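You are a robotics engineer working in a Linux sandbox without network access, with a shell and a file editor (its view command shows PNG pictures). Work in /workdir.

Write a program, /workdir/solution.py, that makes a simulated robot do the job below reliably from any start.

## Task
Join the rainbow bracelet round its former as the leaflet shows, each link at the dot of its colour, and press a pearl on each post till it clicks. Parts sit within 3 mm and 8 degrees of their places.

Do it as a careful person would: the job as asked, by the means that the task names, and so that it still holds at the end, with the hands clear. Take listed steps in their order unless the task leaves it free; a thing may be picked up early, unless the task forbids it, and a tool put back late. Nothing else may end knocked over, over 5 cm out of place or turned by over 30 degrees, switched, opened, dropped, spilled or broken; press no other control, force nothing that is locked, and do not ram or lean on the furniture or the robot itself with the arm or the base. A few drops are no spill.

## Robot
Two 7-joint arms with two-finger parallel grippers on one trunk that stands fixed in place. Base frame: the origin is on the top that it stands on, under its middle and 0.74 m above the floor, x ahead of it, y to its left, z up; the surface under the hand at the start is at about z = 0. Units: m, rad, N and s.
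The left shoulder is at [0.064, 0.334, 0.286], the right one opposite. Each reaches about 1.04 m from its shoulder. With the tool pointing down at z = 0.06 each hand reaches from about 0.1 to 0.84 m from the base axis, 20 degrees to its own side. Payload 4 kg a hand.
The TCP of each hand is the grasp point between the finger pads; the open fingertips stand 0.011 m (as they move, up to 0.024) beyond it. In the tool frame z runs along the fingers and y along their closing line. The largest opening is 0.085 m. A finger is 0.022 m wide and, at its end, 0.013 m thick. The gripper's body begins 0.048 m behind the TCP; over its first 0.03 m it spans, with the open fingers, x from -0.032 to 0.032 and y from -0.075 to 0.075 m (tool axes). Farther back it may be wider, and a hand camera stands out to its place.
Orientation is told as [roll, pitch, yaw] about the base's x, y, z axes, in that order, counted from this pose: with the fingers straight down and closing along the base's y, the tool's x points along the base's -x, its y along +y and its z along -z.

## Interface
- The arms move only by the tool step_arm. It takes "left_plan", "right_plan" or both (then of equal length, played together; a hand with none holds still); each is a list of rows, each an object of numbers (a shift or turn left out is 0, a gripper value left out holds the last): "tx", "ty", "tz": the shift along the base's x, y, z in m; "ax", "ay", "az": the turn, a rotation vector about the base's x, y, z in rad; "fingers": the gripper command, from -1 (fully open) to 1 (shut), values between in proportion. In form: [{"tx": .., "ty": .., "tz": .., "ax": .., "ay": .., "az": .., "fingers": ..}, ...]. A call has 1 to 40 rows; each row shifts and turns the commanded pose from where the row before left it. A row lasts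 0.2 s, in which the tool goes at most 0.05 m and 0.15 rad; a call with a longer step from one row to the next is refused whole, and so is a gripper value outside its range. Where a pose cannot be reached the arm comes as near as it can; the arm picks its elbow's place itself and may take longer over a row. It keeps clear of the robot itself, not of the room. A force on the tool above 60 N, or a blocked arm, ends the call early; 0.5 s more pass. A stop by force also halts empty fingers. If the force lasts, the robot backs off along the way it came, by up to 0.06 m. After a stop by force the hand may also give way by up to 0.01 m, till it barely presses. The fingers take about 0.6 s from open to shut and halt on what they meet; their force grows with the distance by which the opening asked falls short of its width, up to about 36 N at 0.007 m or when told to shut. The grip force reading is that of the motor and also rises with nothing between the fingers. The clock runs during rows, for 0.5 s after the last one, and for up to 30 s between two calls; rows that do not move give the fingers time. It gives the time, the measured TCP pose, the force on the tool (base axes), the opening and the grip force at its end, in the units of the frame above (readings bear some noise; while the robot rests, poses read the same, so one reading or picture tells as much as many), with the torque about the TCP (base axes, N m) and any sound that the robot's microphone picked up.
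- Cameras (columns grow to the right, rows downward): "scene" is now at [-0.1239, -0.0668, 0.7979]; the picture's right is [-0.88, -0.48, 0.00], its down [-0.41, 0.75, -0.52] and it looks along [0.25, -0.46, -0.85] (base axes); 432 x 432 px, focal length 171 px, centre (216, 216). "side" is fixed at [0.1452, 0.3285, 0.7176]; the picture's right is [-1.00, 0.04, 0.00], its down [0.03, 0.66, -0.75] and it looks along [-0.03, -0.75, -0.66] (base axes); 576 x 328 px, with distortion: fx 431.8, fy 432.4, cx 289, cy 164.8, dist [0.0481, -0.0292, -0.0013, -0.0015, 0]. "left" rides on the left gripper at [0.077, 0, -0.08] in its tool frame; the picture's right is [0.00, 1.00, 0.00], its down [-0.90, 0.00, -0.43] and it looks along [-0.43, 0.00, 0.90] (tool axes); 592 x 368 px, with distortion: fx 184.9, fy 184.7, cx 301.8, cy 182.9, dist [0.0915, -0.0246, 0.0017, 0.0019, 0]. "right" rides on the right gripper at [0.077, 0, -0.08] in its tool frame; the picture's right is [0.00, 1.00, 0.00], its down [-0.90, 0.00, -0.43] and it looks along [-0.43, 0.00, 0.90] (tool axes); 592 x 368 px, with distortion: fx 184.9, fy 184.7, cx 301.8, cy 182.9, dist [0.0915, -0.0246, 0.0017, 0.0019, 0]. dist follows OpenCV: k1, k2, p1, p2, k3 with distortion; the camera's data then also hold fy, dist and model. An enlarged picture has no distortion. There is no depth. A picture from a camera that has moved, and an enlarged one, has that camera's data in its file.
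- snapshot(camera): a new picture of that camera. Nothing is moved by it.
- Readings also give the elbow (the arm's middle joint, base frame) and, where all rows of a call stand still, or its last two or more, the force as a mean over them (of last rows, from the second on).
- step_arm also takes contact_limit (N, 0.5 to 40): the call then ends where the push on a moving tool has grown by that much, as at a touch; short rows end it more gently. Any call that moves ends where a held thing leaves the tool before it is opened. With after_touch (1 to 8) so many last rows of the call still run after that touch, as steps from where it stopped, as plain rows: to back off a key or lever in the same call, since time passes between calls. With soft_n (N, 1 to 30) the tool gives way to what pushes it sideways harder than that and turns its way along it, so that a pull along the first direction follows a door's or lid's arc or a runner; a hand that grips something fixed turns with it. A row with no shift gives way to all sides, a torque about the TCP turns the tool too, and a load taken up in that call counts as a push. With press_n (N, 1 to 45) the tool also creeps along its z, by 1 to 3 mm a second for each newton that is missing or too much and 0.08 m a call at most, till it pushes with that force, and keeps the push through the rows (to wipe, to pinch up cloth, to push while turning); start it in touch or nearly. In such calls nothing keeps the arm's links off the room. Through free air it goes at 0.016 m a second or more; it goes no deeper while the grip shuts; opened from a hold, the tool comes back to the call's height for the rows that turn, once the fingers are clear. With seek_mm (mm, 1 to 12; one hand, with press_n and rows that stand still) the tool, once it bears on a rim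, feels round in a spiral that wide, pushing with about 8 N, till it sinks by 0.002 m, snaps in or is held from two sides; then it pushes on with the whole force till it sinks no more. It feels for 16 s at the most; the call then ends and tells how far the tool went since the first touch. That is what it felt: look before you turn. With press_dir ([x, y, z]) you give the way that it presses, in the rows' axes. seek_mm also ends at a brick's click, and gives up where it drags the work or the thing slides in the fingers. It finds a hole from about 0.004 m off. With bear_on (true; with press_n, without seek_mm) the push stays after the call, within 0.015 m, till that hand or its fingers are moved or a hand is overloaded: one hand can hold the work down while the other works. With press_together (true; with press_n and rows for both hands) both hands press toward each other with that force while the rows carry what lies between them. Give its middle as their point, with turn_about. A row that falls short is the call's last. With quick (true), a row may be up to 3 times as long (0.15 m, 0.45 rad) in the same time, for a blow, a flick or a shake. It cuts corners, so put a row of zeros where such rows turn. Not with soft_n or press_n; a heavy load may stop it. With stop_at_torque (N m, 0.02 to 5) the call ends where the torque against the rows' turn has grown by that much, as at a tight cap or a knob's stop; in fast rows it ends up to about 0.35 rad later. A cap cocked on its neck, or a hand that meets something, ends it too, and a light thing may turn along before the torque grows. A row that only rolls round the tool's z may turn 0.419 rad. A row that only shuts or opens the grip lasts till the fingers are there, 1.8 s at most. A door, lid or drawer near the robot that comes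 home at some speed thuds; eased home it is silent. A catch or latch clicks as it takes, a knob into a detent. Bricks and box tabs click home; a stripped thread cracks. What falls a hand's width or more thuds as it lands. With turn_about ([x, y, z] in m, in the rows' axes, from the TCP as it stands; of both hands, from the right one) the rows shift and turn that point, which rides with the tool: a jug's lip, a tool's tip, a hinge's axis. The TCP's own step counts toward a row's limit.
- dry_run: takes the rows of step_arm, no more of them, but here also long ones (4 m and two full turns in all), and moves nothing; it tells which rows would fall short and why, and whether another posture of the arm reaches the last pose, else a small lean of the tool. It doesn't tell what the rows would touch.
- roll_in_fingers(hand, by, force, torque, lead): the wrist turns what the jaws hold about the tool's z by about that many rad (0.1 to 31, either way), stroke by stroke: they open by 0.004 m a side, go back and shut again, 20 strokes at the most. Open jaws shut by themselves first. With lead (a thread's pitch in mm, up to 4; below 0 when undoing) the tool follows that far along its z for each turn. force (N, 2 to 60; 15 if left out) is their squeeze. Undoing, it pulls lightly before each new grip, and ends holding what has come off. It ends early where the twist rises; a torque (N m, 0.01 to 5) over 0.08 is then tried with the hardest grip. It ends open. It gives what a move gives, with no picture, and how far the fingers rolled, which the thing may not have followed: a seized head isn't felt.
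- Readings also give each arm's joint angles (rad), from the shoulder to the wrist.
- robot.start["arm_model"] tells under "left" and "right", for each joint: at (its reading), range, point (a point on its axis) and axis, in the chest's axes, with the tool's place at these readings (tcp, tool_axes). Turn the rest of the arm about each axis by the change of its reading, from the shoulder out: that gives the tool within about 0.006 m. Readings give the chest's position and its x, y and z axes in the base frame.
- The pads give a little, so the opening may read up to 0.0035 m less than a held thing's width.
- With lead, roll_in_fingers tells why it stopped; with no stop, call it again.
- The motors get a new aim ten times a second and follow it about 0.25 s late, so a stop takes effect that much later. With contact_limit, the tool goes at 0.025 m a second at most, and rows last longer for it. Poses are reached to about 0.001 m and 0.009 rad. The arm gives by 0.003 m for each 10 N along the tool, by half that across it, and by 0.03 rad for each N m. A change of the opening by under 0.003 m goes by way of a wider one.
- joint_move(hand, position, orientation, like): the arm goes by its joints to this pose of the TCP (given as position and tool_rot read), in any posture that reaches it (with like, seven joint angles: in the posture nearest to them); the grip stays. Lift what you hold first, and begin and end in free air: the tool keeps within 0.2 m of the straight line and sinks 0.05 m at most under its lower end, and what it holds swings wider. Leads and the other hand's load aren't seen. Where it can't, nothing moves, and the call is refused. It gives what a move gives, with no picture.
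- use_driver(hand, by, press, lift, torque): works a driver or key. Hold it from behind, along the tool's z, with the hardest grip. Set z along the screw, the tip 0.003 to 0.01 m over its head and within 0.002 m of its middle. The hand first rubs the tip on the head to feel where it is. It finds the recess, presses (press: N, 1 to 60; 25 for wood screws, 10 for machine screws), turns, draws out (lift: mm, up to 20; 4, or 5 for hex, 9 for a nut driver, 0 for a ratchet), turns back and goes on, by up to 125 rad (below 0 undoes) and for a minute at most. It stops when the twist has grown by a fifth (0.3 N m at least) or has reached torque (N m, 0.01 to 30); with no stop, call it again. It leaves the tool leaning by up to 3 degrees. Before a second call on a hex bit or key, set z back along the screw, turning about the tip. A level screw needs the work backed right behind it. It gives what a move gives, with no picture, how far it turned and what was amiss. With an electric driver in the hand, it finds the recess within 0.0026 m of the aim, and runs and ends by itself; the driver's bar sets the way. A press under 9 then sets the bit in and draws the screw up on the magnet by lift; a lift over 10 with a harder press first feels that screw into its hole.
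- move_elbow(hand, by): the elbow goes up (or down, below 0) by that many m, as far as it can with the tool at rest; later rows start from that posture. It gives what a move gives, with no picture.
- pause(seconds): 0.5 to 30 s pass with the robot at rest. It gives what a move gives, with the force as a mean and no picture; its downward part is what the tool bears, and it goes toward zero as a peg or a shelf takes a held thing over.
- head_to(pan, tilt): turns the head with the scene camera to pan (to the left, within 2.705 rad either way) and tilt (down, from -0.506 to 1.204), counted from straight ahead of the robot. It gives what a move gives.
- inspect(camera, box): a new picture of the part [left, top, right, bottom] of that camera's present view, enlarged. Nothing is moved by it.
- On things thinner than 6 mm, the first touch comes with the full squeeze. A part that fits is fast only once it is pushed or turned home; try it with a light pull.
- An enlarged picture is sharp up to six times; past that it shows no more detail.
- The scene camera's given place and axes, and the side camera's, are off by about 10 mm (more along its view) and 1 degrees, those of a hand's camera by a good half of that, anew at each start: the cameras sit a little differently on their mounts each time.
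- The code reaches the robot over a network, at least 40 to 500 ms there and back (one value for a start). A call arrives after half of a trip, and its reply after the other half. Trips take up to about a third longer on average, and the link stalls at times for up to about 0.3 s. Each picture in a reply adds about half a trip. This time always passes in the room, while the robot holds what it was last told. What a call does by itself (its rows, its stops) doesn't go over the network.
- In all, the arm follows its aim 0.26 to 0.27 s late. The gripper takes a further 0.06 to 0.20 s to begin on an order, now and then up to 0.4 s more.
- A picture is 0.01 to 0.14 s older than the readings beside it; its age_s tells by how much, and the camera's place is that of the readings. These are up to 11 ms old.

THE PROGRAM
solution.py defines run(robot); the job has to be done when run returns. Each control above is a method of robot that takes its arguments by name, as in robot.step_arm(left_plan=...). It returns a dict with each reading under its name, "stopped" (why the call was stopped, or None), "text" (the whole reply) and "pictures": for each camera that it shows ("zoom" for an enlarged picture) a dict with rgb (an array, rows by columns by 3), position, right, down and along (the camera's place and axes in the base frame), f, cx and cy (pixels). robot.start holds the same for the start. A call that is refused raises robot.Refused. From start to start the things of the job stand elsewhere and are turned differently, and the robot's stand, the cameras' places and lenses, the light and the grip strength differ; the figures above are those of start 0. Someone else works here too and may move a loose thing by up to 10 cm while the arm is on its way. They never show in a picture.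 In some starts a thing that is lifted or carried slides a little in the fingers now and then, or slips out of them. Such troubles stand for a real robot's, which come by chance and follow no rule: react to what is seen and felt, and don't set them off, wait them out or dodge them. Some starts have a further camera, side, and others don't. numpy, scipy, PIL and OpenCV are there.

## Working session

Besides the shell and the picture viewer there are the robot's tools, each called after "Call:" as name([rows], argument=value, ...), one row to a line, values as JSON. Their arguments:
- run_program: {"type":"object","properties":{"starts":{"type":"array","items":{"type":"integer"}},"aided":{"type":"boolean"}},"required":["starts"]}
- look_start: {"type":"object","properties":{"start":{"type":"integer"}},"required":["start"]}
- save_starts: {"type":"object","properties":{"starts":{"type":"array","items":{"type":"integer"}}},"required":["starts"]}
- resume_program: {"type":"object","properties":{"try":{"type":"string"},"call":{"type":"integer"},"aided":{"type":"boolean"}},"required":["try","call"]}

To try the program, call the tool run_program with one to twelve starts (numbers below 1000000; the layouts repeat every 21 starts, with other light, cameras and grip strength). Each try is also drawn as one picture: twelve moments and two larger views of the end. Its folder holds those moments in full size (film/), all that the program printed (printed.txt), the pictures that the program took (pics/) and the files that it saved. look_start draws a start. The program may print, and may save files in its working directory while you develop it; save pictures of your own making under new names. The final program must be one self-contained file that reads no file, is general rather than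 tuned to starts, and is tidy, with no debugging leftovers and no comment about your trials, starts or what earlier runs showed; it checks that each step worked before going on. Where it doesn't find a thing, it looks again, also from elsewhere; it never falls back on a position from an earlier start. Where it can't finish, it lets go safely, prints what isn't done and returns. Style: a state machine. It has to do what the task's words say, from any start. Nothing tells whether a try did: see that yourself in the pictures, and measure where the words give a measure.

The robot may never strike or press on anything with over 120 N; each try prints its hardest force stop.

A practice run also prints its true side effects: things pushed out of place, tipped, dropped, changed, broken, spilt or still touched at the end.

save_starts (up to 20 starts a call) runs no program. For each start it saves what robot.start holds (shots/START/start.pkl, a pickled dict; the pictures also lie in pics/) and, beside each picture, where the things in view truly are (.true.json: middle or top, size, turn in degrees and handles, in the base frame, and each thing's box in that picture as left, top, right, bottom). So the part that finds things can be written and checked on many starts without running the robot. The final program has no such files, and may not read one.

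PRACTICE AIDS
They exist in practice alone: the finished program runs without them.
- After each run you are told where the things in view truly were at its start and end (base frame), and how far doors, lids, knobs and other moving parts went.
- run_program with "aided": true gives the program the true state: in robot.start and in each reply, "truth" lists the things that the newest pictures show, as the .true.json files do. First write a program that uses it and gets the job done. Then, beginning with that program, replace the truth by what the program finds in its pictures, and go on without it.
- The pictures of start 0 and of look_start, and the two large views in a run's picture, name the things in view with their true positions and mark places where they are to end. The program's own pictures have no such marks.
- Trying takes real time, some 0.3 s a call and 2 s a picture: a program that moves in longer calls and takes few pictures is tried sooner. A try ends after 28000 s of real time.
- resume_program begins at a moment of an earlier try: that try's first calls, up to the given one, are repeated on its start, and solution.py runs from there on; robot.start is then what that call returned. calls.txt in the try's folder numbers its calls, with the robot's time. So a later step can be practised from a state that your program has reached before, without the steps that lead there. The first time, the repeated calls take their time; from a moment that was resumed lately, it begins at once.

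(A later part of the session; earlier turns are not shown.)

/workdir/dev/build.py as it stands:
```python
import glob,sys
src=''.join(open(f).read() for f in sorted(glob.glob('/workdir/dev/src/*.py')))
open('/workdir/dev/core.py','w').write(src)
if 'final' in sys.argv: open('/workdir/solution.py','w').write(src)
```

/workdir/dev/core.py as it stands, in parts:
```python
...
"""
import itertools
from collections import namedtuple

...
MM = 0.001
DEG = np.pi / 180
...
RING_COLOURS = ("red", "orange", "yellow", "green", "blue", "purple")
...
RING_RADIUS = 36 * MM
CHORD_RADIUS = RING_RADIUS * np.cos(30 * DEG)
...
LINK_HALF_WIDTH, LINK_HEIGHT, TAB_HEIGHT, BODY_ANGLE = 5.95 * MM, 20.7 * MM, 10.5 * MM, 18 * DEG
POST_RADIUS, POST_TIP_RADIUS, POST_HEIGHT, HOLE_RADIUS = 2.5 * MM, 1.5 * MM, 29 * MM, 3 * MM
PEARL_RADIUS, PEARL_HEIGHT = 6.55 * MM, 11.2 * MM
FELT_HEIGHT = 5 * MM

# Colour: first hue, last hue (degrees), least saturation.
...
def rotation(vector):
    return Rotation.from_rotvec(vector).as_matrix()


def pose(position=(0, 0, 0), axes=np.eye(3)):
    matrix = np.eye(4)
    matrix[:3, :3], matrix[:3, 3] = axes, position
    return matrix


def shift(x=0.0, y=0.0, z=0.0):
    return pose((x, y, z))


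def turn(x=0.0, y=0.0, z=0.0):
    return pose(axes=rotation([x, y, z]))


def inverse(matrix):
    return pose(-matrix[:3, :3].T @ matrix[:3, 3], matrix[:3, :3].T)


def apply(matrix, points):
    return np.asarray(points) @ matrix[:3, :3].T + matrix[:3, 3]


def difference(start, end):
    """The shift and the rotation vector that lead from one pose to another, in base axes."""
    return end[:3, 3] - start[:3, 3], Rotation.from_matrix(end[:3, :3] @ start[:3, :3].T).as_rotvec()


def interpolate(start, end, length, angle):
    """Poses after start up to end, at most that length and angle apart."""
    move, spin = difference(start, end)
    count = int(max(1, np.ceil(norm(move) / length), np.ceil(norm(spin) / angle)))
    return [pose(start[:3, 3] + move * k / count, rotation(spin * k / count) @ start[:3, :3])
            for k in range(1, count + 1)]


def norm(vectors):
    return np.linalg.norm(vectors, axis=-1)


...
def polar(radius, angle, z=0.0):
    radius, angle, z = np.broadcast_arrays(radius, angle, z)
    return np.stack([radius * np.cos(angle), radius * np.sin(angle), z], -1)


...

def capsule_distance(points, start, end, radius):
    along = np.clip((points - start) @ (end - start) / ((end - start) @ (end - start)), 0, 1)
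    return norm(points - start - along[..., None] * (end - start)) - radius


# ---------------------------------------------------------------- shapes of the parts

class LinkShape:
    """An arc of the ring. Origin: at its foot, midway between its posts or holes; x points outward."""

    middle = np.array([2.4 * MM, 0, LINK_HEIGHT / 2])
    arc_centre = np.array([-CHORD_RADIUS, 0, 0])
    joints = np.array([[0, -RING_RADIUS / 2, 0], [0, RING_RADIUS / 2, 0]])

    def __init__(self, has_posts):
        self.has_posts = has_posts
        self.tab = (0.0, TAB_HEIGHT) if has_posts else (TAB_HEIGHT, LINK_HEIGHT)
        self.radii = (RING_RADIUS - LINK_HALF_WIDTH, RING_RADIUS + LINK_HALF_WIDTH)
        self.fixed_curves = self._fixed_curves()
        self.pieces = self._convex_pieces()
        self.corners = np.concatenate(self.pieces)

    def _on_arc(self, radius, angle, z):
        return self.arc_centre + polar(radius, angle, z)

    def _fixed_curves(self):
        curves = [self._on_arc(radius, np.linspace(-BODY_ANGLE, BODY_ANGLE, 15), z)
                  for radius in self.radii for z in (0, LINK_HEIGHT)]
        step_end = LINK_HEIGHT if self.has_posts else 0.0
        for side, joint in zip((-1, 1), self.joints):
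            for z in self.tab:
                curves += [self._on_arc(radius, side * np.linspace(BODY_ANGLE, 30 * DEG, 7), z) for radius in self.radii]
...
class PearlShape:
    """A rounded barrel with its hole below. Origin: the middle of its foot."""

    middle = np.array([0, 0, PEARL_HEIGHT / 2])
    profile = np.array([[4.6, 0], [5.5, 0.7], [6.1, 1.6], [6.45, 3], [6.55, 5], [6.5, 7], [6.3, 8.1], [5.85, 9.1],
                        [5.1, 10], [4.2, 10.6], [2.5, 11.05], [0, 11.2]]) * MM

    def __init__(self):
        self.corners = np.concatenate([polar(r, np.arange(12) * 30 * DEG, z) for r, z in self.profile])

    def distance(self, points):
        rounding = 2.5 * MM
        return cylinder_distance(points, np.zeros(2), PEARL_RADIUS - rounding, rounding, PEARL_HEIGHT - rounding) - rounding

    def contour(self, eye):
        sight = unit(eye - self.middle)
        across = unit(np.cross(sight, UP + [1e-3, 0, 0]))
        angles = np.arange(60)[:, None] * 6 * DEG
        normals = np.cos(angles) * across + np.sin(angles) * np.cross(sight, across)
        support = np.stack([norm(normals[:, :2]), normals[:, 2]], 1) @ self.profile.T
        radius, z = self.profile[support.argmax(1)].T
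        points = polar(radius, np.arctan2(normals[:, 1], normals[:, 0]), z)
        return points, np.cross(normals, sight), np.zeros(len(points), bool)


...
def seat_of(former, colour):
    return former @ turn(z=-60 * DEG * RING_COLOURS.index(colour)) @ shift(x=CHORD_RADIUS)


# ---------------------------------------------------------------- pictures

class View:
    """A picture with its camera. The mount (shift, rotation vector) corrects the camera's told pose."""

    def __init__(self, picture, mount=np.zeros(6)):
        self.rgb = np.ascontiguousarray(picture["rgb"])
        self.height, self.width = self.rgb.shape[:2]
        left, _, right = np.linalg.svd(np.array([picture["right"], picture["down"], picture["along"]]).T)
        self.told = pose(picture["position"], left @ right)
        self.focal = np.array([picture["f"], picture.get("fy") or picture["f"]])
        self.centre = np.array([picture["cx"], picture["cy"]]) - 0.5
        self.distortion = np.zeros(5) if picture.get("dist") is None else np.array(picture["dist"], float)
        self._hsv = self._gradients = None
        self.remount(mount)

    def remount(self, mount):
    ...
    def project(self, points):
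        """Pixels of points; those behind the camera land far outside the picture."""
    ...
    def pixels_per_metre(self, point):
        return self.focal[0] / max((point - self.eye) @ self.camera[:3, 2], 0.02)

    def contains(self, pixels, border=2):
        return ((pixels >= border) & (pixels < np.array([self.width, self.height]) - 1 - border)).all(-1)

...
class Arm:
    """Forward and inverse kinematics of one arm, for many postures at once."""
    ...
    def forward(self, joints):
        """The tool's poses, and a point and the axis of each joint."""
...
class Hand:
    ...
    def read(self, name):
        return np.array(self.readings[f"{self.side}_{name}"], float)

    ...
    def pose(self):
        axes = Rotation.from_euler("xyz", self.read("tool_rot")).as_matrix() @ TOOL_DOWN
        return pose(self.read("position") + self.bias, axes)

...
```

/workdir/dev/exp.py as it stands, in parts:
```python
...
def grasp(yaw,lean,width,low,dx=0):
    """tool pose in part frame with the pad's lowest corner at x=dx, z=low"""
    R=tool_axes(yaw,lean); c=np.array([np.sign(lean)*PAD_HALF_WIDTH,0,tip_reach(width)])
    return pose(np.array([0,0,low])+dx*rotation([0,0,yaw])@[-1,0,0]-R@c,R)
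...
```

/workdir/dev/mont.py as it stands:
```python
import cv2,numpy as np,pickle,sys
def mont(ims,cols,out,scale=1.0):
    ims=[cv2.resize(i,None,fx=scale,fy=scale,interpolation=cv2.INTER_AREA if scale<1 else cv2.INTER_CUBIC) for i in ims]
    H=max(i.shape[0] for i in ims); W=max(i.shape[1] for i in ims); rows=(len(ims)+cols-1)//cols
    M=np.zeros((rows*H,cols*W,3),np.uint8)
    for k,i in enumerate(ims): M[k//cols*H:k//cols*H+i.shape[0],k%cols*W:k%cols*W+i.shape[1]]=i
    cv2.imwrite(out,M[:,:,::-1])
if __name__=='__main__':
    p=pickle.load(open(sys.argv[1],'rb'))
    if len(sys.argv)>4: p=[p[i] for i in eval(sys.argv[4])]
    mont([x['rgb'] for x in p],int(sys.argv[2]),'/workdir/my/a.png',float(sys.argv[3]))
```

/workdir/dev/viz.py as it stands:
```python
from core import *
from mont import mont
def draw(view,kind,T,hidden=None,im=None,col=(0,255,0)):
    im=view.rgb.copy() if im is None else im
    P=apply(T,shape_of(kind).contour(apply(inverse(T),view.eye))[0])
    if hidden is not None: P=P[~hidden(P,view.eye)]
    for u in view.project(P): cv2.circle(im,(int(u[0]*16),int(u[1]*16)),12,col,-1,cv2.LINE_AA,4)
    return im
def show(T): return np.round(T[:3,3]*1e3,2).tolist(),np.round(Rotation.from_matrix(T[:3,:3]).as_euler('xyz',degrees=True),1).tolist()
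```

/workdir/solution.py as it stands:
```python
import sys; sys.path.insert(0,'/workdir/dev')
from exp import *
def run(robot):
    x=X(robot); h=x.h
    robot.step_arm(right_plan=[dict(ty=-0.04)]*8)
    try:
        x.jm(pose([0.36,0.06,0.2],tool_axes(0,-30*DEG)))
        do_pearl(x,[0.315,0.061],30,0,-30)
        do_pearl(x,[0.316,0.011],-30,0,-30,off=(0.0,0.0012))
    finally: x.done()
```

View /workdir/my/a.png

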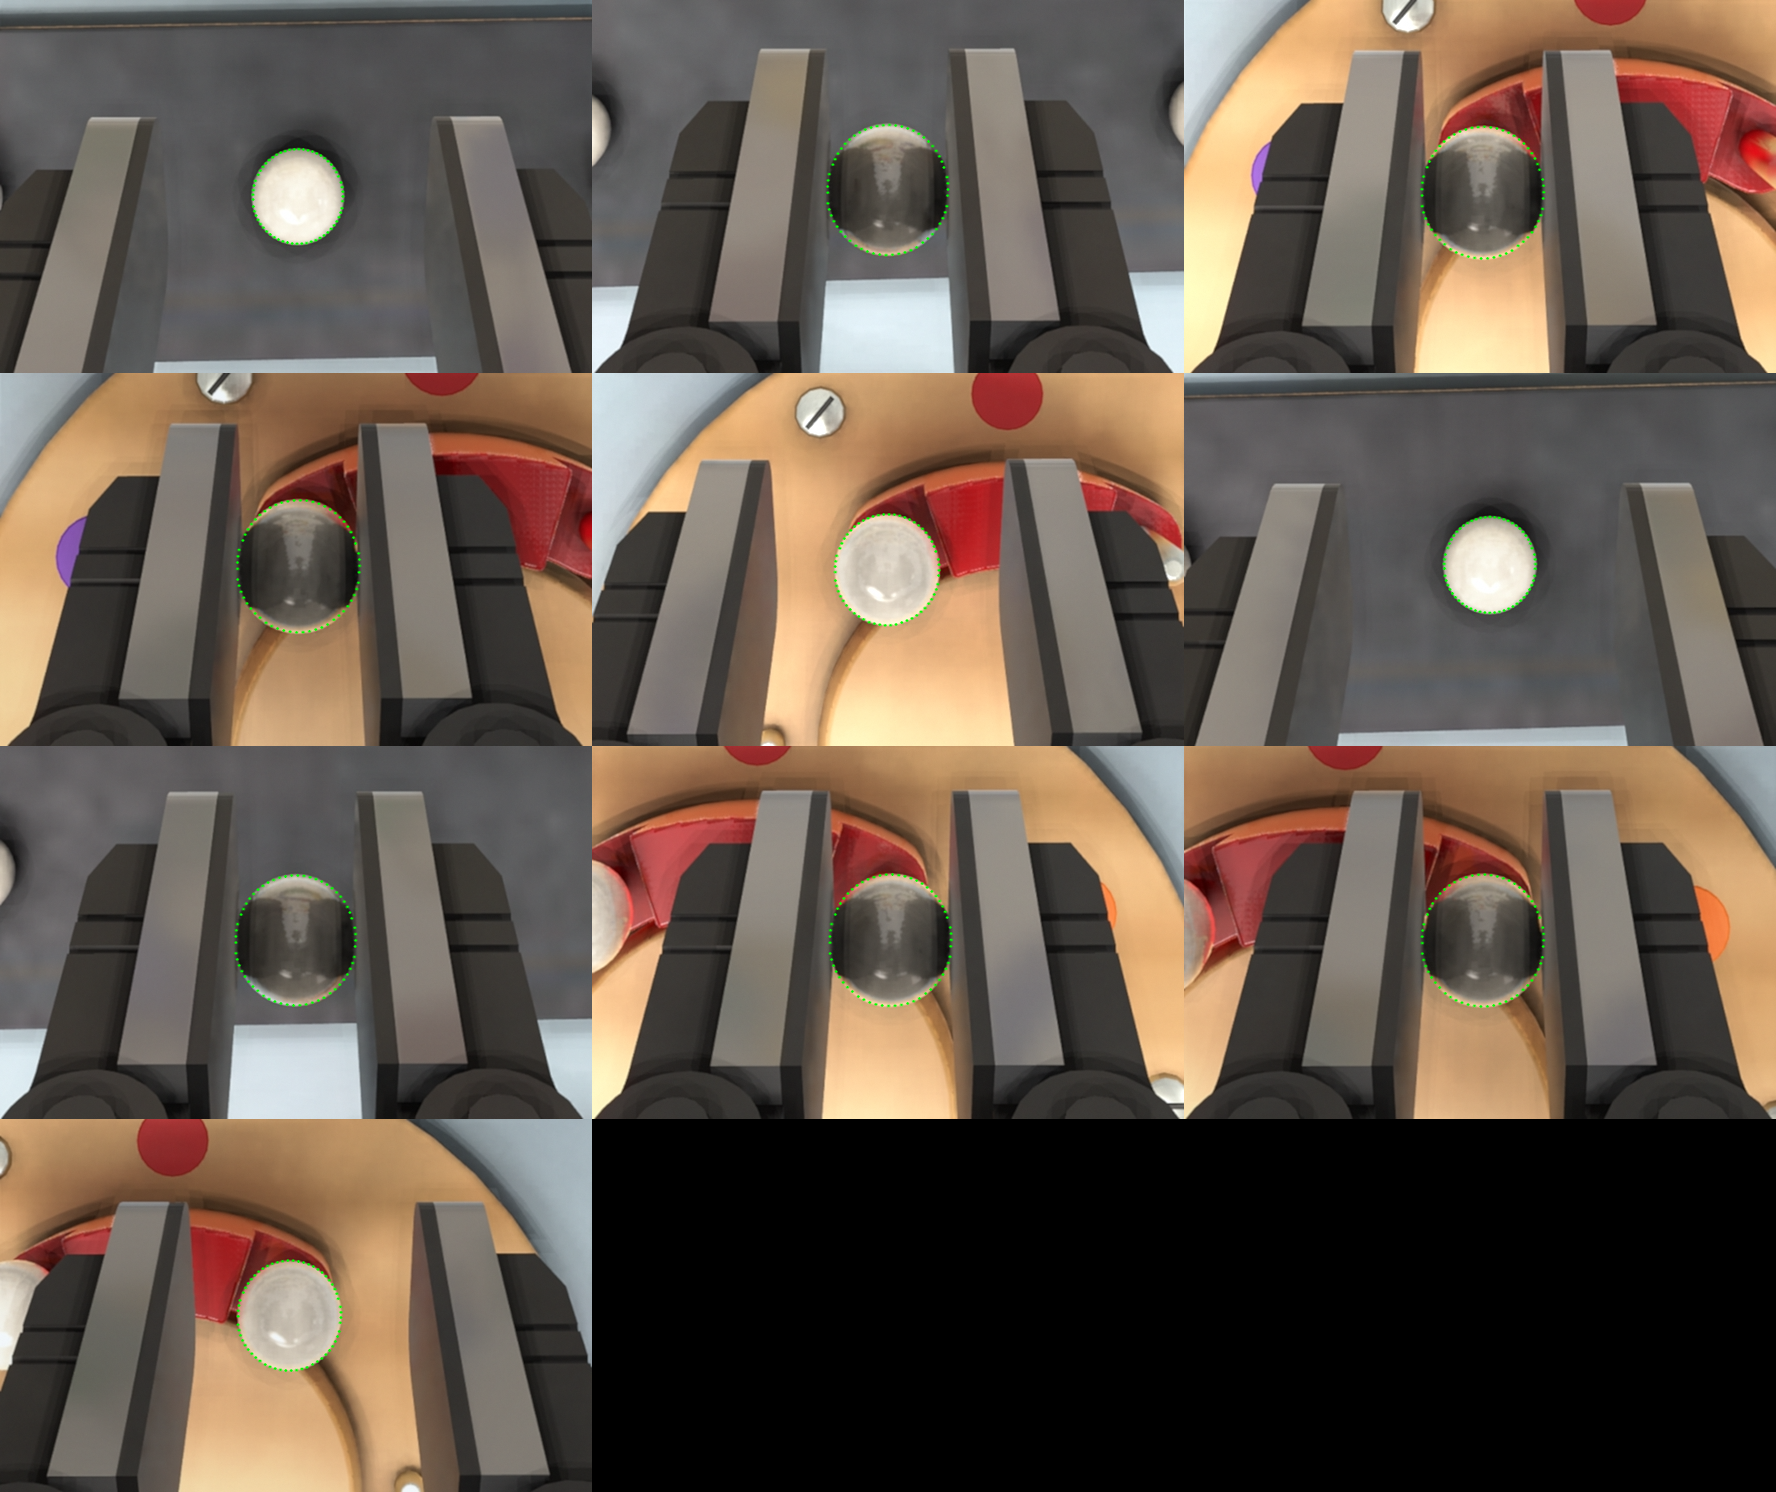

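```bash
cd /workdir
python3 - <<'E'
import sys; sys.path.insert(0,'dev')
from mont import *
import pickle,glob
ims=[]
for i in list(range(23))+[29,33,41,50]:
    p=pickle.load(open(f'shots/{i}/start.pkl','rb'))['pictures']
    if 'side' in p: ims.append(p['side']['rgb']); print(i,p['side']['position'],p['side']['rgb'].shape)
mont(ims[:12],3,'my/a.png')
E
```

```text
0 [0.1452 0.3285 0.7176] (328, 576, 3)
1 [0.1053 0.0011 0.9642] (328, 576, 3)
2 [ 0.9032 -0.1209  0.6385] (328, 576, 3)
3 [ 0.3651 -0.0143  0.9806] (328, 576, 3)
4 [ 0.4238 -0.204   0.9664] (328, 576, 3)
5 [ 0.7972 -0.3003  0.7665] (328, 576, 3)
6 [-0.4063  0.092   0.6204] (328, 576, 3)
7 [ 0.1838 -0.2797  1.0374] (328, 576, 3)
8 [7.441e-01 4.000e-04 9.483e-01] (328, 576, 3)
9 [-0.0052  0.0737  1.299 ] (328, 576, 3)
10 [ 0.2932 -0.292   1.0667] (328, 576, 3)
11 [-0.4899  0.1153  0.3344] (328, 576, 3)
12 [ 0.3628 -0.0999  0.9351] (328, 576, 3)
13 [-0.0708  0.3088  0.6672] (328, 576, 3)
14 [ 0.2639 -0.2163  1.0844] (328, 576, 3)
15 [ 0.233  -0.0739  1.0234] (328, 576, 3)
16 [0.2658 0.0439 1.0424] (328, 576, 3)
17 [ 0.1618 -0.066   0.9377] (328, 576, 3)
18 [ 0.3697 -0.1421  1.4023] (328, 576, 3)
19 [ 0.2798 -0.0987  0.9898] (328, 576, 3)
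20 [ 0.4142 -0.3116  1.4239] (328, 576, 3)
21 [ 0.5583 -0.4477  0.9629] (328, 576, 3)
22 [ 0.2049 -0.1519  1.3666] (328, 576, 3)
29 [0.6795 0.1886 0.9441] (328, 576, 3)
33 [ 0.6269 -1.0814  0.4432] (328, 576, 3)
41 [ 0.1017 -0.1367  1.0426] (328, 576, 3)
50 [ 0.2706 -0.0076  0.9591] (328, 576, 3)
```

View /workdir/my/a.png

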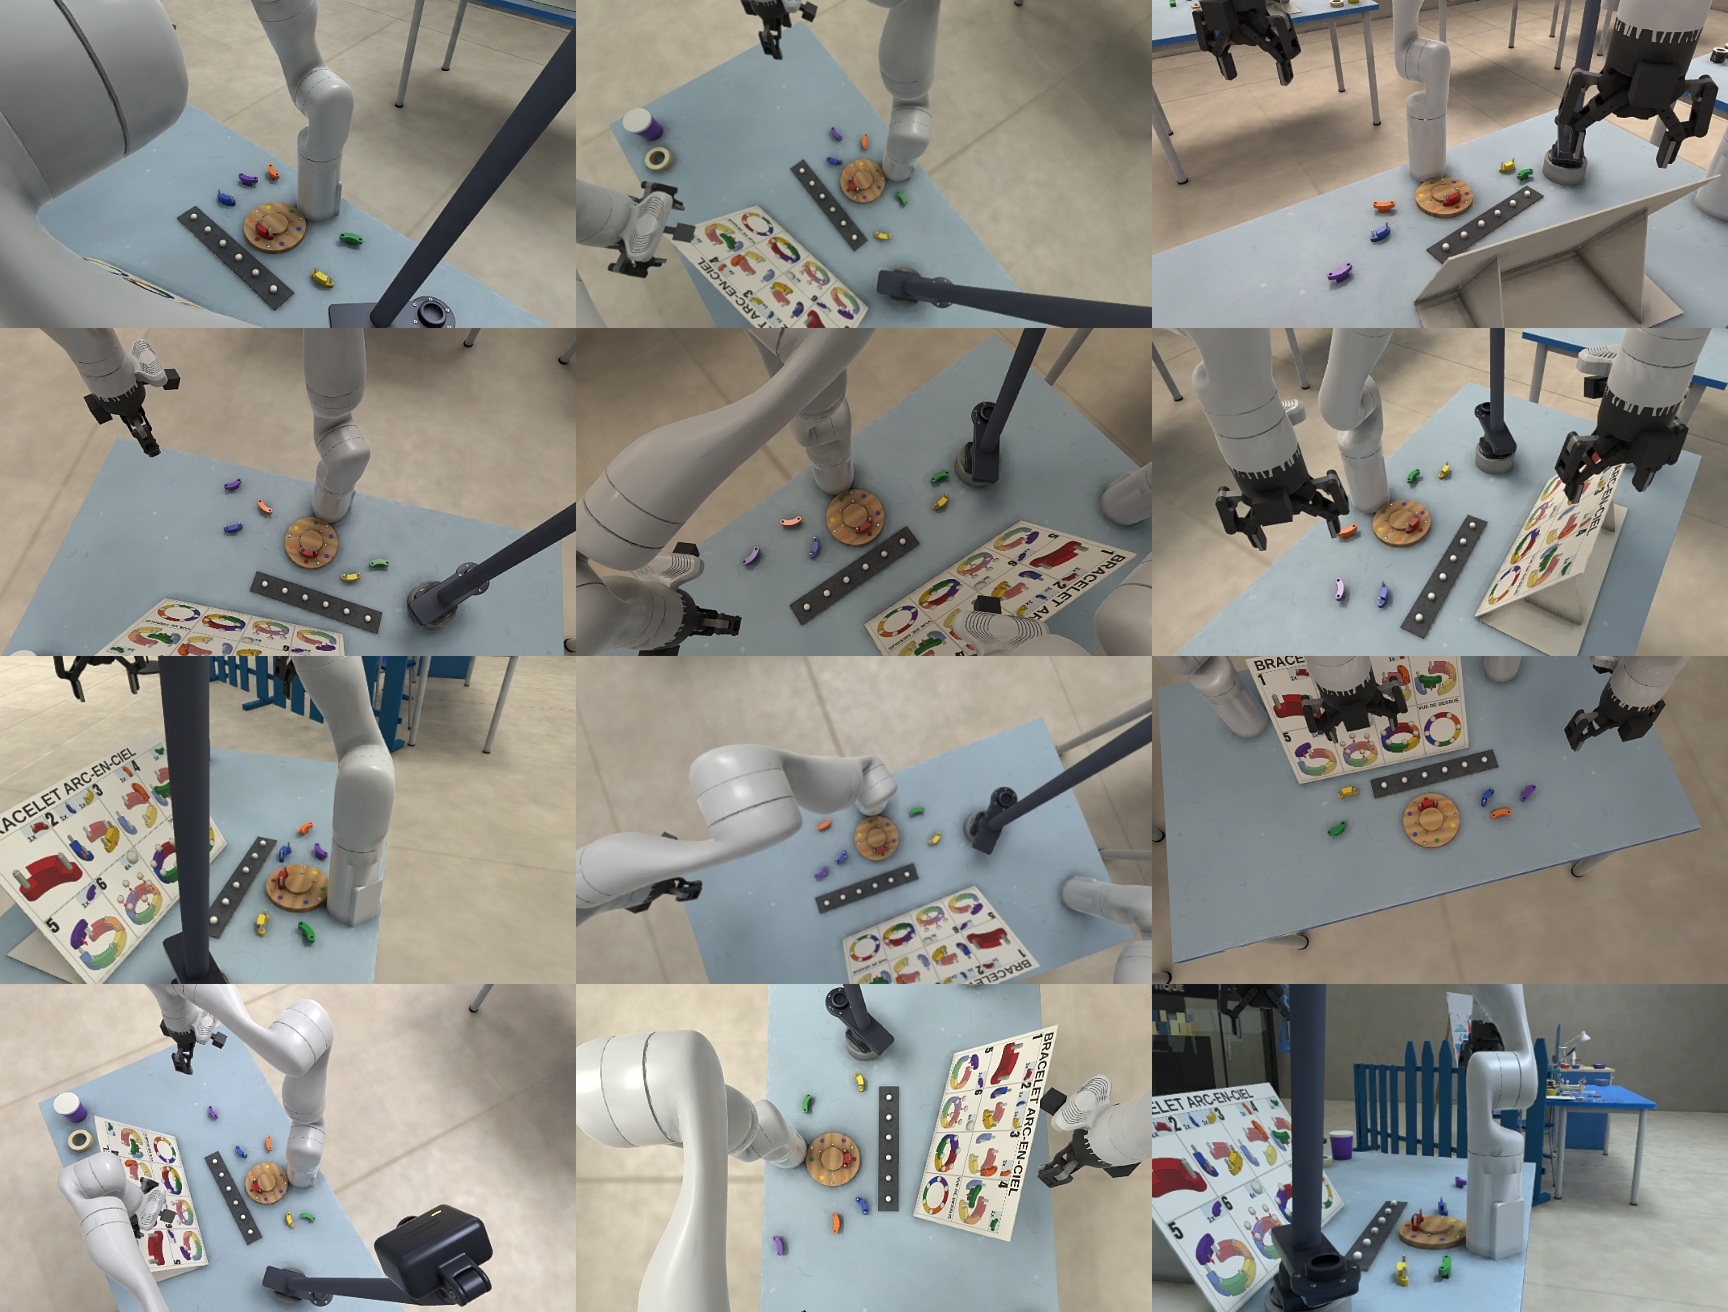

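```bash
cd /workdir; cat > dev/t3.py <<'E'
from viz import *
import pickle,sys
def circ(im,v,c,r,col):
    u=v.project(np.array(c,float))
    if u[0]>-1e3: cv2.circle(im,(int(u[0]*S*4),int(u[1]*S*4)),int(r*v.pixels_per_metre(np.array(c))*S*4),col,1,cv2.LINE_AA,2)
def line(im,v,P,col):
    u=v.project(np.array(P,float))*S
    if (u>-1e3).all(): cv2.polylines(im,[np.round(u*4).astype(np.int32)],False,col,1,cv2.LINE_AA,2)
ims=[];S=1.5
for i in (2,4,5,11,10,33):
    s=pickle.load(open(f'/workdir/shots/{i}/start.pkl','rb')); v=View(s['pictures']['side']); im=cv2.resize(v.rgb,None,fx=S,fy=S,interpolation=cv2.INTER_CUBIC)
    for z in (0,0.04): line(im,v,polar(0.055,np.linspace(0,6.3,30),z),(255,0,0))
    for z in (0.04,0.1): line(im,v,[[-0.07,-.03,z],[0.075,-.03,z],[0.075,.03,z],[-.07,.03,z],[-.07,-.03,z]],(255,255,0))
    line(im,v,[[0.035,0,0.09],[-0.16,0,0.72]],(0,255,0))
    for side in ('left','right'):
        a=Arm(s['arm_model'][side],pose(s['chest position'],np.array(s['chest axes']).T)); T,P,A=a.forward(np.array([s[side+'_joint angles']])); T=T[0];P=P[0]
        line(im,v,np.vstack([a.foot,P,T[:3,3]]),(255,0,255))
        for p in P: circ(im,v,p,0.05,(255,0,255))
        for z in (0,): line(im,v,a.foot+polar(0.046,np.linspace(0,6.3,30),z),(255,0,0))
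        for c,r in (((0.077,0,-0.08),0.02),((0.06,0,-0.185),0.04),((0,0,-0.09),0.045),((0,0.055,-0.05),0.022),((0,-0.055,-0.05),0.022)): circ(im,v,apply(T,np.array(c)),r,(0,255,255))
    ims.append(im)
mont(ims,2,'/workdir/my/a.png')
E
cd dev; python3 t3.py
```

```text
(no output)
```

View /workdir/my/a.png

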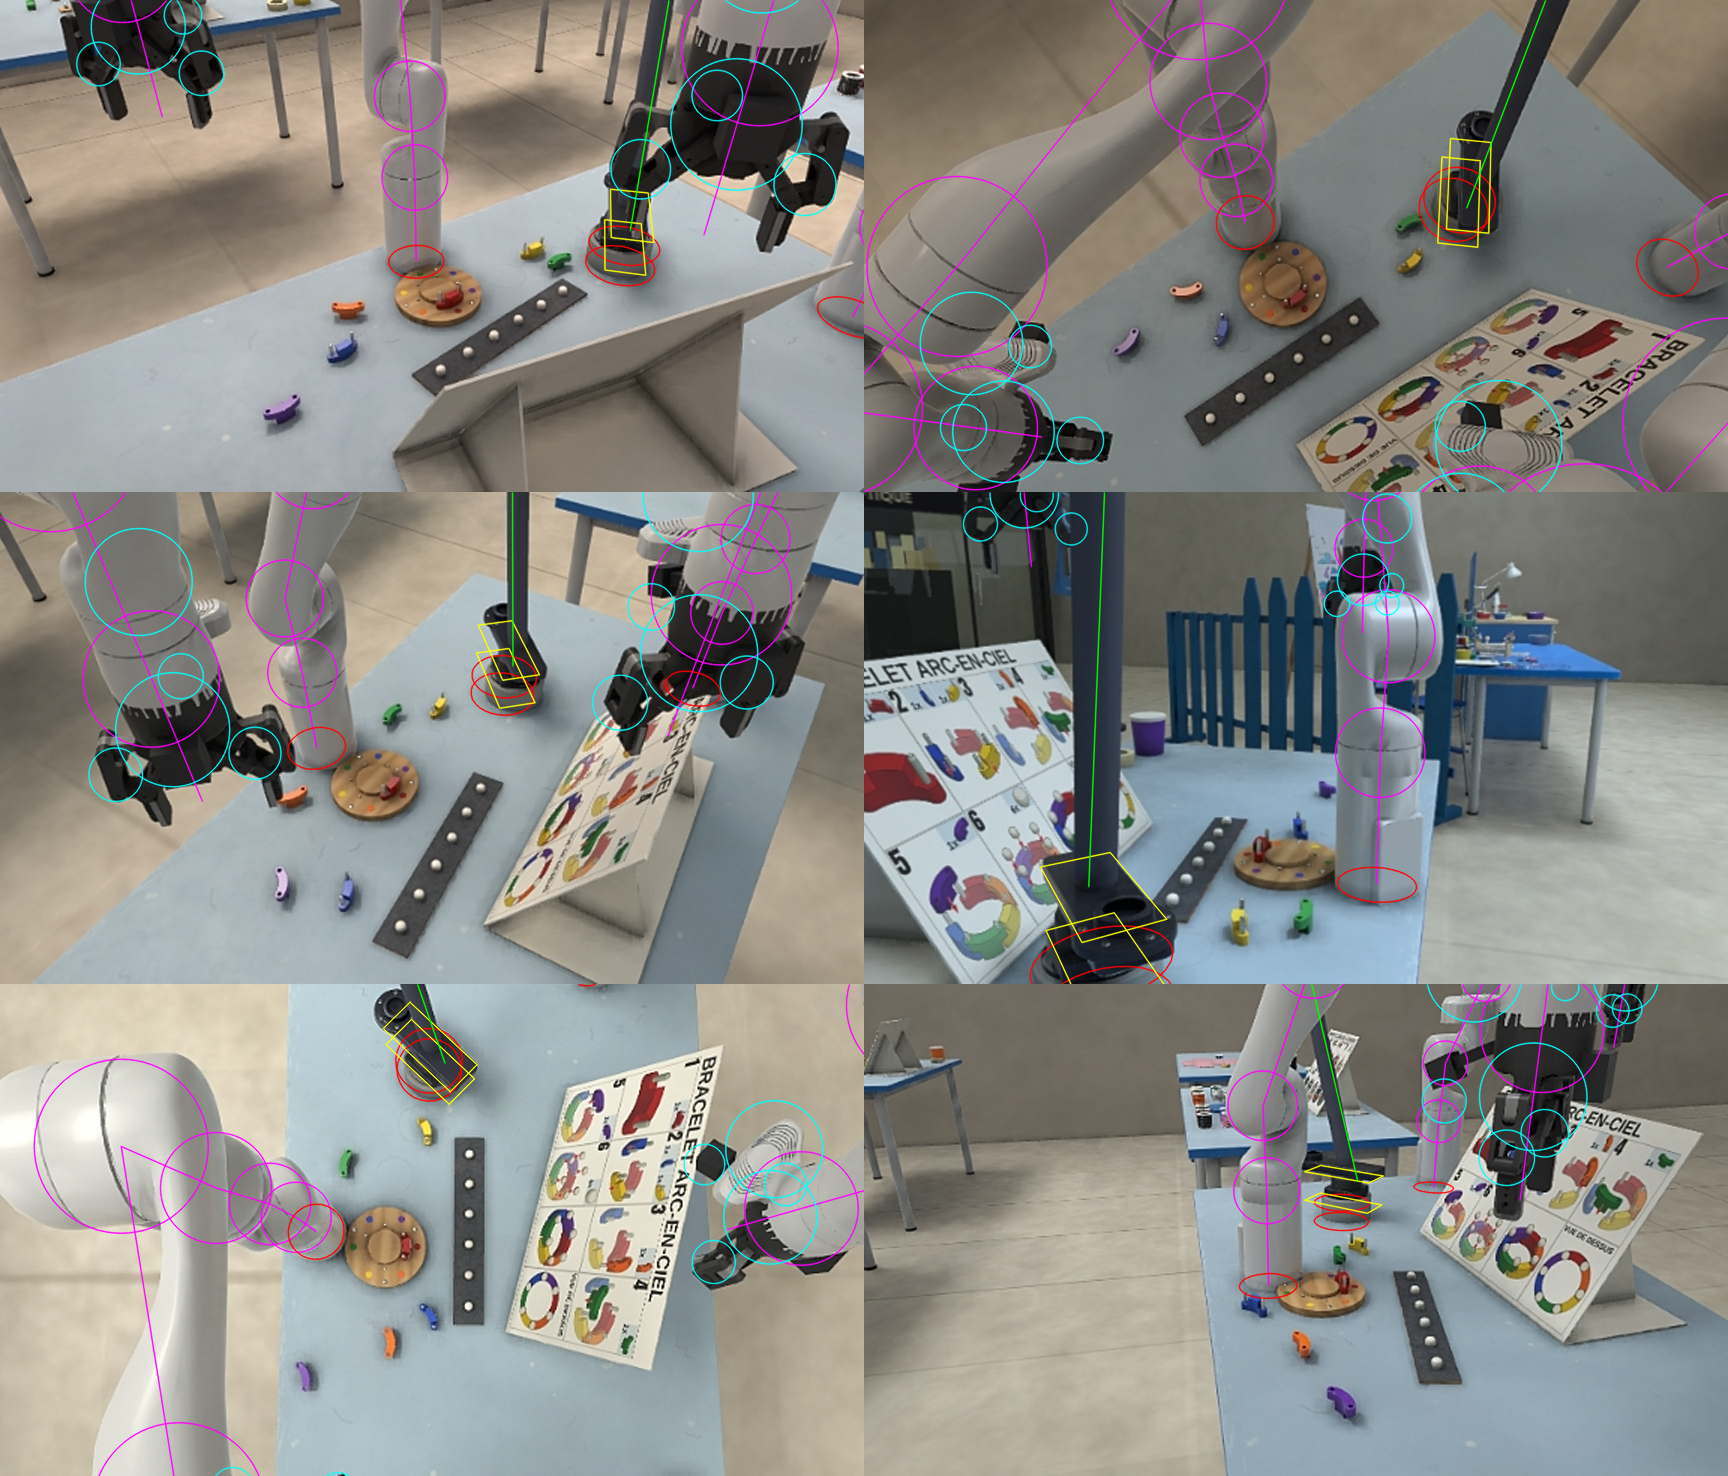

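```bash
cd /workdir
python3 - <<'E'
s=open('dev/src/10_base.py').read()
s=s.replace('''PEARL_RADIUS, PEARL_HEIGHT = 6.55 * MM, 11.2 * MM
FELT_HEIGHT = 5 * MM
''','''PEARL_RADIUS, PEARL_HEIGHT, PEARL_SEAT_HEIGHT = 6.66 * MM, 11.3 * MM, 21.3 * MM
FELT_WIDTH, FELT_HEIGHT = 50 * MM, 5 * MM
LEAFLET_WIDTH, LEAFLET_HEIGHT, LEAFLET_DEPTH, LEAFLET_LEAN = 0.42, 0.265, 0.195, 27 * DEG
''')
s=s.replace('''def capsule_distance(''','''def box_distance(points, centre, half_sizes):
    excess = np.abs(points - centre) - half_sizes
    return norm(np.maximum(excess, 0)) + np.minimum(excess.max(-1), 0)


def capsule_distance(''')
s=s.replace('''# ---------------------------------------------------------------- shapes of the parts

''','''# ---------------------------------------------------------------- shapes of the parts

# A way to hold a part: the closing line, the point held, the width there, and how far the fingers'
# lowest corner stays over the foot of the upright part (None: only for a part that has fallen over).
Grip = namedtuple("Grip", "name axis point width low")


''')
s=s.replace('''        self.corners = np.concatenate(self.pieces)

    def _on_arc''','''        self.corners = np.concatenate(self.pieces)
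        self.radius = norm(self.corners - self.middle).max()
        length = RING_RADIUS + 2 * LINK_HALF_WIDTH
        self.grips = [Grip("across", [1, 0, 0], [3.6 * MM, 0, LINK_HEIGHT], 14.4 * MM, 8.5 * MM)]
        if has_posts:
            self.grips += [Grip("by its posts", [0, 1, 0], [0, 0, 21 * MM], RING_RADIUS + 2 * POST_RADIUS, 13 * MM),
                           Grip("by its ends", [0, 1, 0], [0, 0, 7 * MM], length, None)]
        else:
            self.grips += [Grip("by its ends", [0, 1, 0], [0, 0, 17 * MM], length, 10.5 * MM)]

    def _on_arc''')
s=s.replace('''    profile = np.array([[4.6, 0], [5.5, 0.7], [6.1, 1.6], [6.45, 3], [6.55, 5], [6.5, 7], [6.3, 8.1], [5.85, 9.1],
                        [5.1, 10], [4.2, 10.6], [2.5, 11.05], [0, 11.2]]) * MM
''','''    profile = np.array([[4.68, 0], [5.6, 0.7], [6.2, 1.6], [6.56, 3], [6.66, 5], [6.61, 7], [6.4, 8.2], [5.95, 9.2],
                        [5.2, 10.1], [4.27, 10.7], [2.54, 11.15], [0, 11.3]]) * MM
    radius = 8 * MM
    grips = [Grip("by its sides", [0, 1, 0], [0, 0, 6 * MM], 2 * PEARL_RADIUS, 1.6 * MM)]
''')
s=s.replace('''    return former @ turn(z=-60 * DEG * RING_COLOURS.index(colour)) @ shift(x=CHORD_RADIUS)
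''','''    return former @ turn(z=-60 * DEG * RING_COLOURS.index(colour)) @ shift(x=CHORD_RADIUS)


def pearl_seats(former):
    return [former @ pose(polar(RING_RADIUS, (30 - 60 * post) * DEG, PEARL_SEAT_HEIGHT)) for post in range(6)]


def resting(shape, place, floor):
    """The pose, moved up or down so that the part stands on a floor of that height."""
    return shift(z=floor - apply(place, shape.corners)[:, 2].min()) @ place
''')
open('dev/src/10_base.py','w').write(s)
E
cat > dev/src/30_hand.py <<'E'


# ---------------------------------------------------------------- the hand

FULL_OPENING = 85.3 * MM
PAD_HALF_WIDTH, FINGER_THICKNESS = 11 * MM, 13 * MM
TOOL_DOWN = np.diag([-1.0, 1.0, -1.0])
CAMERA_ON_TOOL = pose((77 * MM, 0, -80.3 * MM), np.array([[0, 1, 0], [-0.9025, 0, -0.4307], [-0.4307, 0, 0.9025]]).T)


class Hindered(Exception):
    """A step could not be made as it was planned."""


class GripLost(Exception):
    """The fingers no longer hold the part as they gripped it."""


def tip_reach(opening):
    """How far the fingertips stand beyond the TCP; their linkage swings them forward as they shut."""
    return 11 * MM + np.sqrt((57.5 * MM) ** 2 - (37 * MM - (FULL_OPENING - opening) / 2) ** 2) - 44 * MM


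def tool_axes(yaw, lean=0.0):
    """The tool pointing down, then leant about its closing line; above 0 it leans to its camera's side."""
    return rotation([0, 0, yaw]) @ TOOL_DOWN @ rotation([0, -lean, 0])


@functools.lru_cache(maxsize=64)
def hand_balls(opening):
    """The hand and wrist in the tool frame, as centres and radii; the fingers are points on their surface."""
    reach = tip_reach(opening)
    half = [(x * PAD_HALF_WIDTH / 3, opening / 2 + y * FINGER_THICKNESS / 3, reach - back * MM, 0)
            for x in range(-3, 4) for y in range(4) for back in (0, 4, 8, 13, 19, 27, 36)
            if back == 0 or abs(x) == 3 or y in (0, 3)]
    half += [(0, opening / 2 + 0.017, reach - 0.046, 0.015), (0, opening / 4 + 0.032, -0.06, 0.024), (0.055, 0.028, -0.145, 0.025)]
    middle = [(0, 0, -0.088, 0.043), (0, 0, -0.115, 0.043), (0.08, 0, -0.09, 0.022), (0.055, 0, -0.145, 0.027), (0, 0, -0.31, 0.062)]
    middle += [(0, 0, z, 0.048) for z in np.linspace(-0.145, -0.28, 6)]
    balls = np.vstack([half, np.array(half) * [1, -1, 1, 1], middle])
    return balls[:, :3], balls[:, 3]


def hand_cover(tool, opening):
    """A test of which points the fingers and their linkage hide from an eye."""
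    reach = tip_reach(opening)
    boxes = np.array([[[-PAD_HALF_WIDTH, opening / 2 + 0.3 * MM, reach - 0.06], [PAD_HALF_WIDTH, opening / 2 + FINGER_THICKNESS, reach]],
                      [[-0.02, opening / 2, -0.09], [0.02, opening / 2 + 0.035, reach - 0.038]],
                      [[-0.035, 0, -0.14], [0.035, 0.06, -0.048]]])

    def hidden(points, eye):
        points, eye = apply(inverse(tool), points), apply(inverse(tool), eye)
        covered = np.zeros(len(points), bool)
        for (low, high), mirror in itertools.product(boxes, ([1, 1, 1], [1, -1, 1])):
            ray = (eye - points) * mirror + 1e-12
            a, b = (low - points * mirror) / ray, (high - points * mirror) / ray
            covered |= np.maximum(np.minimum(a, b).max(1), 0) < np.minimum(np.maximum(a, b).min(1), 1)
        return covered

    return hidden


class Hand:
    """One arm with its gripper and camera. Both hands share the dict of the latest readings."""

    def __init__(self, robot, side, readings):
        self.robot, self.side, self.readings = robot, side, readings
        self.arm = Arm(robot.start["arm_model"][side], pose(readings["chest position"], np.array(readings["chest axes"]).T))
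        self.lens = robot.start["pictures"][side]
        self.mount, self.calibrated = np.zeros(6), False
        self.bias = np.zeros(3)
        self.aim = self.pose
        self.grip_width = None
        self.heard = ""

    def _read(self, name):
        return np.array(self.readings[f"{self.side}_{name}"], float)

    @property
    def pose(self):
        axes = Rotation.from_euler("xyz", self._read("tool_rot")).as_matrix() @ TOOL_DOWN
        return pose(self._read("position") + self.bias, axes)

    @property
    def joints(self):
        return self._read("joint angles")

    @property
    def opening(self):
        return float(self._read("opening"))

    def _note(self, reply):
        self.readings.update(reply)
        self.heard += " ".join(line for line in reply["text"].splitlines() if line.startswith("heard"))
        return reply["stopped"]

    def _arrive(self, goal, stopped):
        """Keep track of the commanded pose, from which rows start, and make sure of the grip."""
        miss, spin = difference(goal, self.pose)
        arrived = not stopped and norm(miss) < 4 * MM and norm(spin) < 0.04
        self.aim = pose(goal[:3, 3] + 0.4 * miss, rotation(0.4 * spin) @ goal[:3, :3]) if arrived else self.pose
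        if self.grip_width is not None and abs(self.opening - self.grip_width) > 3 * MM:
            raise GripLost
        return arrived

    def _play(self, goal, length, **options):
        steps = [self.aim] + interpolate(self.aim, goal, length, 0.1)
        rows = [dict(zip(("tx", "ty", "tz", "ax", "ay", "az"), np.concatenate(difference(a, b)).tolist()))
                for a, b in zip(steps, steps[1:])] + [{}]
        stopped = None
        while rows and not stopped:
            stopped = self._note(self.robot.step_arm(**{f"{self.side}_plan": rows[:40]}, **options))
            rows = rows[40:]
        return self._arrive(goal, stopped), stopped

    def move(self, goal, length=15 * MM):
        """Go straight to a pose."""
        arrived, stopped = self._play(goal, length)
        if not arrived:
            raise Hindered(stopped or "the arm fell short")

    def rise(self, height):
        self.move(shift(z=height) @ self.aim)

    def feel(self, goal, force, length=4 * MM):
        """Go straight toward a pose till something pushes back that hard; tell whether the pose was reached."""
        return self._play(goal, length, contact_limit=force)[0]

    def swing(self, goal, joints):
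        """Go to a pose by the joints, into that posture."""
        angles = Rotation.from_matrix(goal[:3, :3] @ TOOL_DOWN).as_euler("xyz")
        try:
            stopped = self._note(self.robot.joint_move(hand=self.side, position=(goal[:3, 3] - self.bias).tolist(),
                                                       orientation=angles.tolist(), like=joints.tolist()))
        except self.robot.Refused:
            return self.move(goal, 30 * MM)
        if not self._arrive(goal, stopped):
            raise Hindered(stopped or "the arm fell short")

    def rest(self, seconds=0.5):
        self._note(self.robot.pause(seconds=seconds))

    def open(self, opening):
        self.grip_width = None
        command = float(np.clip(1 - 2 * opening / FULL_OPENING, -1, 1))
        self._note(self.robot.step_arm(**{f"{self.side}_plan": [{"fingers": command}, {}, {}]}))

    def grip(self):
        self.open(0.0)
        self.grip_width = self.opening

    def look(self, point=None, span=0.0):
        """A picture; with a point, enlarged so that about span metres round it fit in its height."""
        if point is None:
            view = View(self.robot.snapshot(camera=self.side)["pictures"][self.side], self.mount)
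        else:
            camera = self.pose @ CAMERA_ON_TOOL
            plain = View(dict(self.lens, **dict(zip(("right", "down", "along", "position"), camera[:3].T))), self.mount)
            view = View(self.robot.inspect(camera=self.side, box=plain.box_round(point, span))["pictures"]["zoom"], self.mount)
        view.tool = view.told @ inverse(CAMERA_ON_TOOL)
        view.covered = hand_cover(view.tool, self.opening)
        return view
E
python3 - <<'E'
s=open('/workdir/dev/src/10_base.py').read()
s=s.replace("import itertools\n","import functools\nimport itertools\n")
open('/workdir/dev/src/10_base.py','w').write(s)
s=open('/workdir/dev/src/20_vision.py').read()
s=s.replace('''    def contains(self''','''    def box_round(self, point, span):
        """The part of the picture round a point that shows about span metres from top to bottom."""
        size = np.array([self.width, self.height])
        half = size / 2 * np.clip(span * self.pixels_per_metre(point) / self.height, 1 / 6, 1)
        centre = np.clip(self.project(point), half, size - half)
        return np.round(np.r_[centre - half, centre + half]).astype(int).tolist()

    def contains(self''')
s=s.replace('''        self._hsv = self._gradients = None
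''','''        self._hsv = self._gradients = None
        self.tool, self.covered = None, lambda points, eye: np.zeros(len(points), bool)
''')
open('/workdir/dev/src/20_vision.py','w').write(s)
E
grep -h "position" runs/017_start8/pics/*zoom.json | head -2; python3 - <<'E'
import json,glob,numpy as np,sys
sys.path.insert(0,'/workdir/dev')
import subprocess; subprocess.run(['python3','/workdir/dev/build.py'])
from core import *
import pickle
for i in range(0,12):
    s=pickle.load(open(f'/workdir/shots/{i}/start.pkl','rb'))
    out=[]
    for side in('left','right'):
        v=View(s['pictures'][side]); T=v.told@inverse(CAMERA_ON_TOOL); out.append(np.round((T[:3,3]-s[side+'_position'])*1e3,2)); 
        R=Rotation.from_euler('xyz',s[side+'_tool_rot']).as_matrix()@TOOL_DOWN; out.append(np.round(Rotation.from_matrix(T[:3,:3]@R.T).as_rotvec()*1e3,1))
    print(i,*out, s['pictures']['left']['f'], s['pictures']['left']['cx'])
E
```

```text
{"position": [0.2925, 0.0615, 0.1819], "right": [-0.0046, 1.0, 0.0015], "down": [0.9966, 0.0046, -0.0817], "along": [-0.0817, 0.0012, -0.9966], "f": 1113.6, "cx": 310.1, "cy": -63.6, "age_s": 0.034}
{"position": [0.2917, 0.0618, 0.1915], "right": [0.0041, 1.0, 0.0007], "down": [0.9968, -0.004, -0.0798], "along": [-0.0798, 0.001, -0.9968], "f": 1114.7, "cx": 309.8, "cy": -128.5, "age_s": 0.037}
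0 [-0.1   0.21  0.1 ] [0.2 2.  2. ] [-0.39 -0.17  0.11] [-1.4 -0.1  1.9] 184.9 301.8
1 [-0.15 -0.53 -0.04] [0.4 1.9 0.5] [ 0.33 -0.3  -0.46] [0.8 2.1 0.5] 184.9 301.8
2 [-0.43  0.36 -0.23] [ 1.7  1.7 -0.2] [-0.57 -0.14 -0.37] [1.8 0.9 0.2] 184.9 301.8
3 [ 0.06 -0.86 -0.33] [-1.2  1.7  0.5] [ 0.37 -0.13 -0.13] [-0.8  1.7  0.5] 184.9 301.8
4 [-0.3  -0.87 -0.  ] [-0.3  0.  -0.7] [ 0.64 -0.7  -0.17] [-0.5 -0.4 -0.8] 184.9 301.8
5 [0.18 0.16 0.28] [-1.5  0.3 -0.2] [-0.1  0.5  0.1] [-1.7 -0.   0.4] 184.9 301.8
6 [-1.06  0.14 -0.07] [ 2.6  1.6 -2.1] [-0.34 -0.28 -0.13] [ 1.6  0.4 -2.1] 184.9 301.8
7 [ 0.36  0.19 -0.14] [ 0.3 -0.8  0.9] [-0.1   0.7  -0.11] [-0.2 -1.2 -0.5] 184.9 301.8
8 [ 0.11  0.53 -0.19] [ 0.6  1.9 -0.2] [-0.51  0.15 -0.31] [0.5 1.4 0.2] 184.9 301.8
9 [ 0.23 -0.01 -0.07] [-0.9  0.9 -1.8] [-0.36  0.28 -0.06] [-1.2  0.8 -1.6] 184.9 301.8
10 [ 0.51 -0.13  0.01] [-1.  -0.1  0.6] [ 0.1   0.35 -0.  ] [-1.1  0.   0.6] 184.9 301.8
11 [-0.05  0.53  0.05] [ 2.1  1.3 -0.5] [-0.8   0.48 -0.2 ] [1.3 0.  0.9] 184.9 301.8
```

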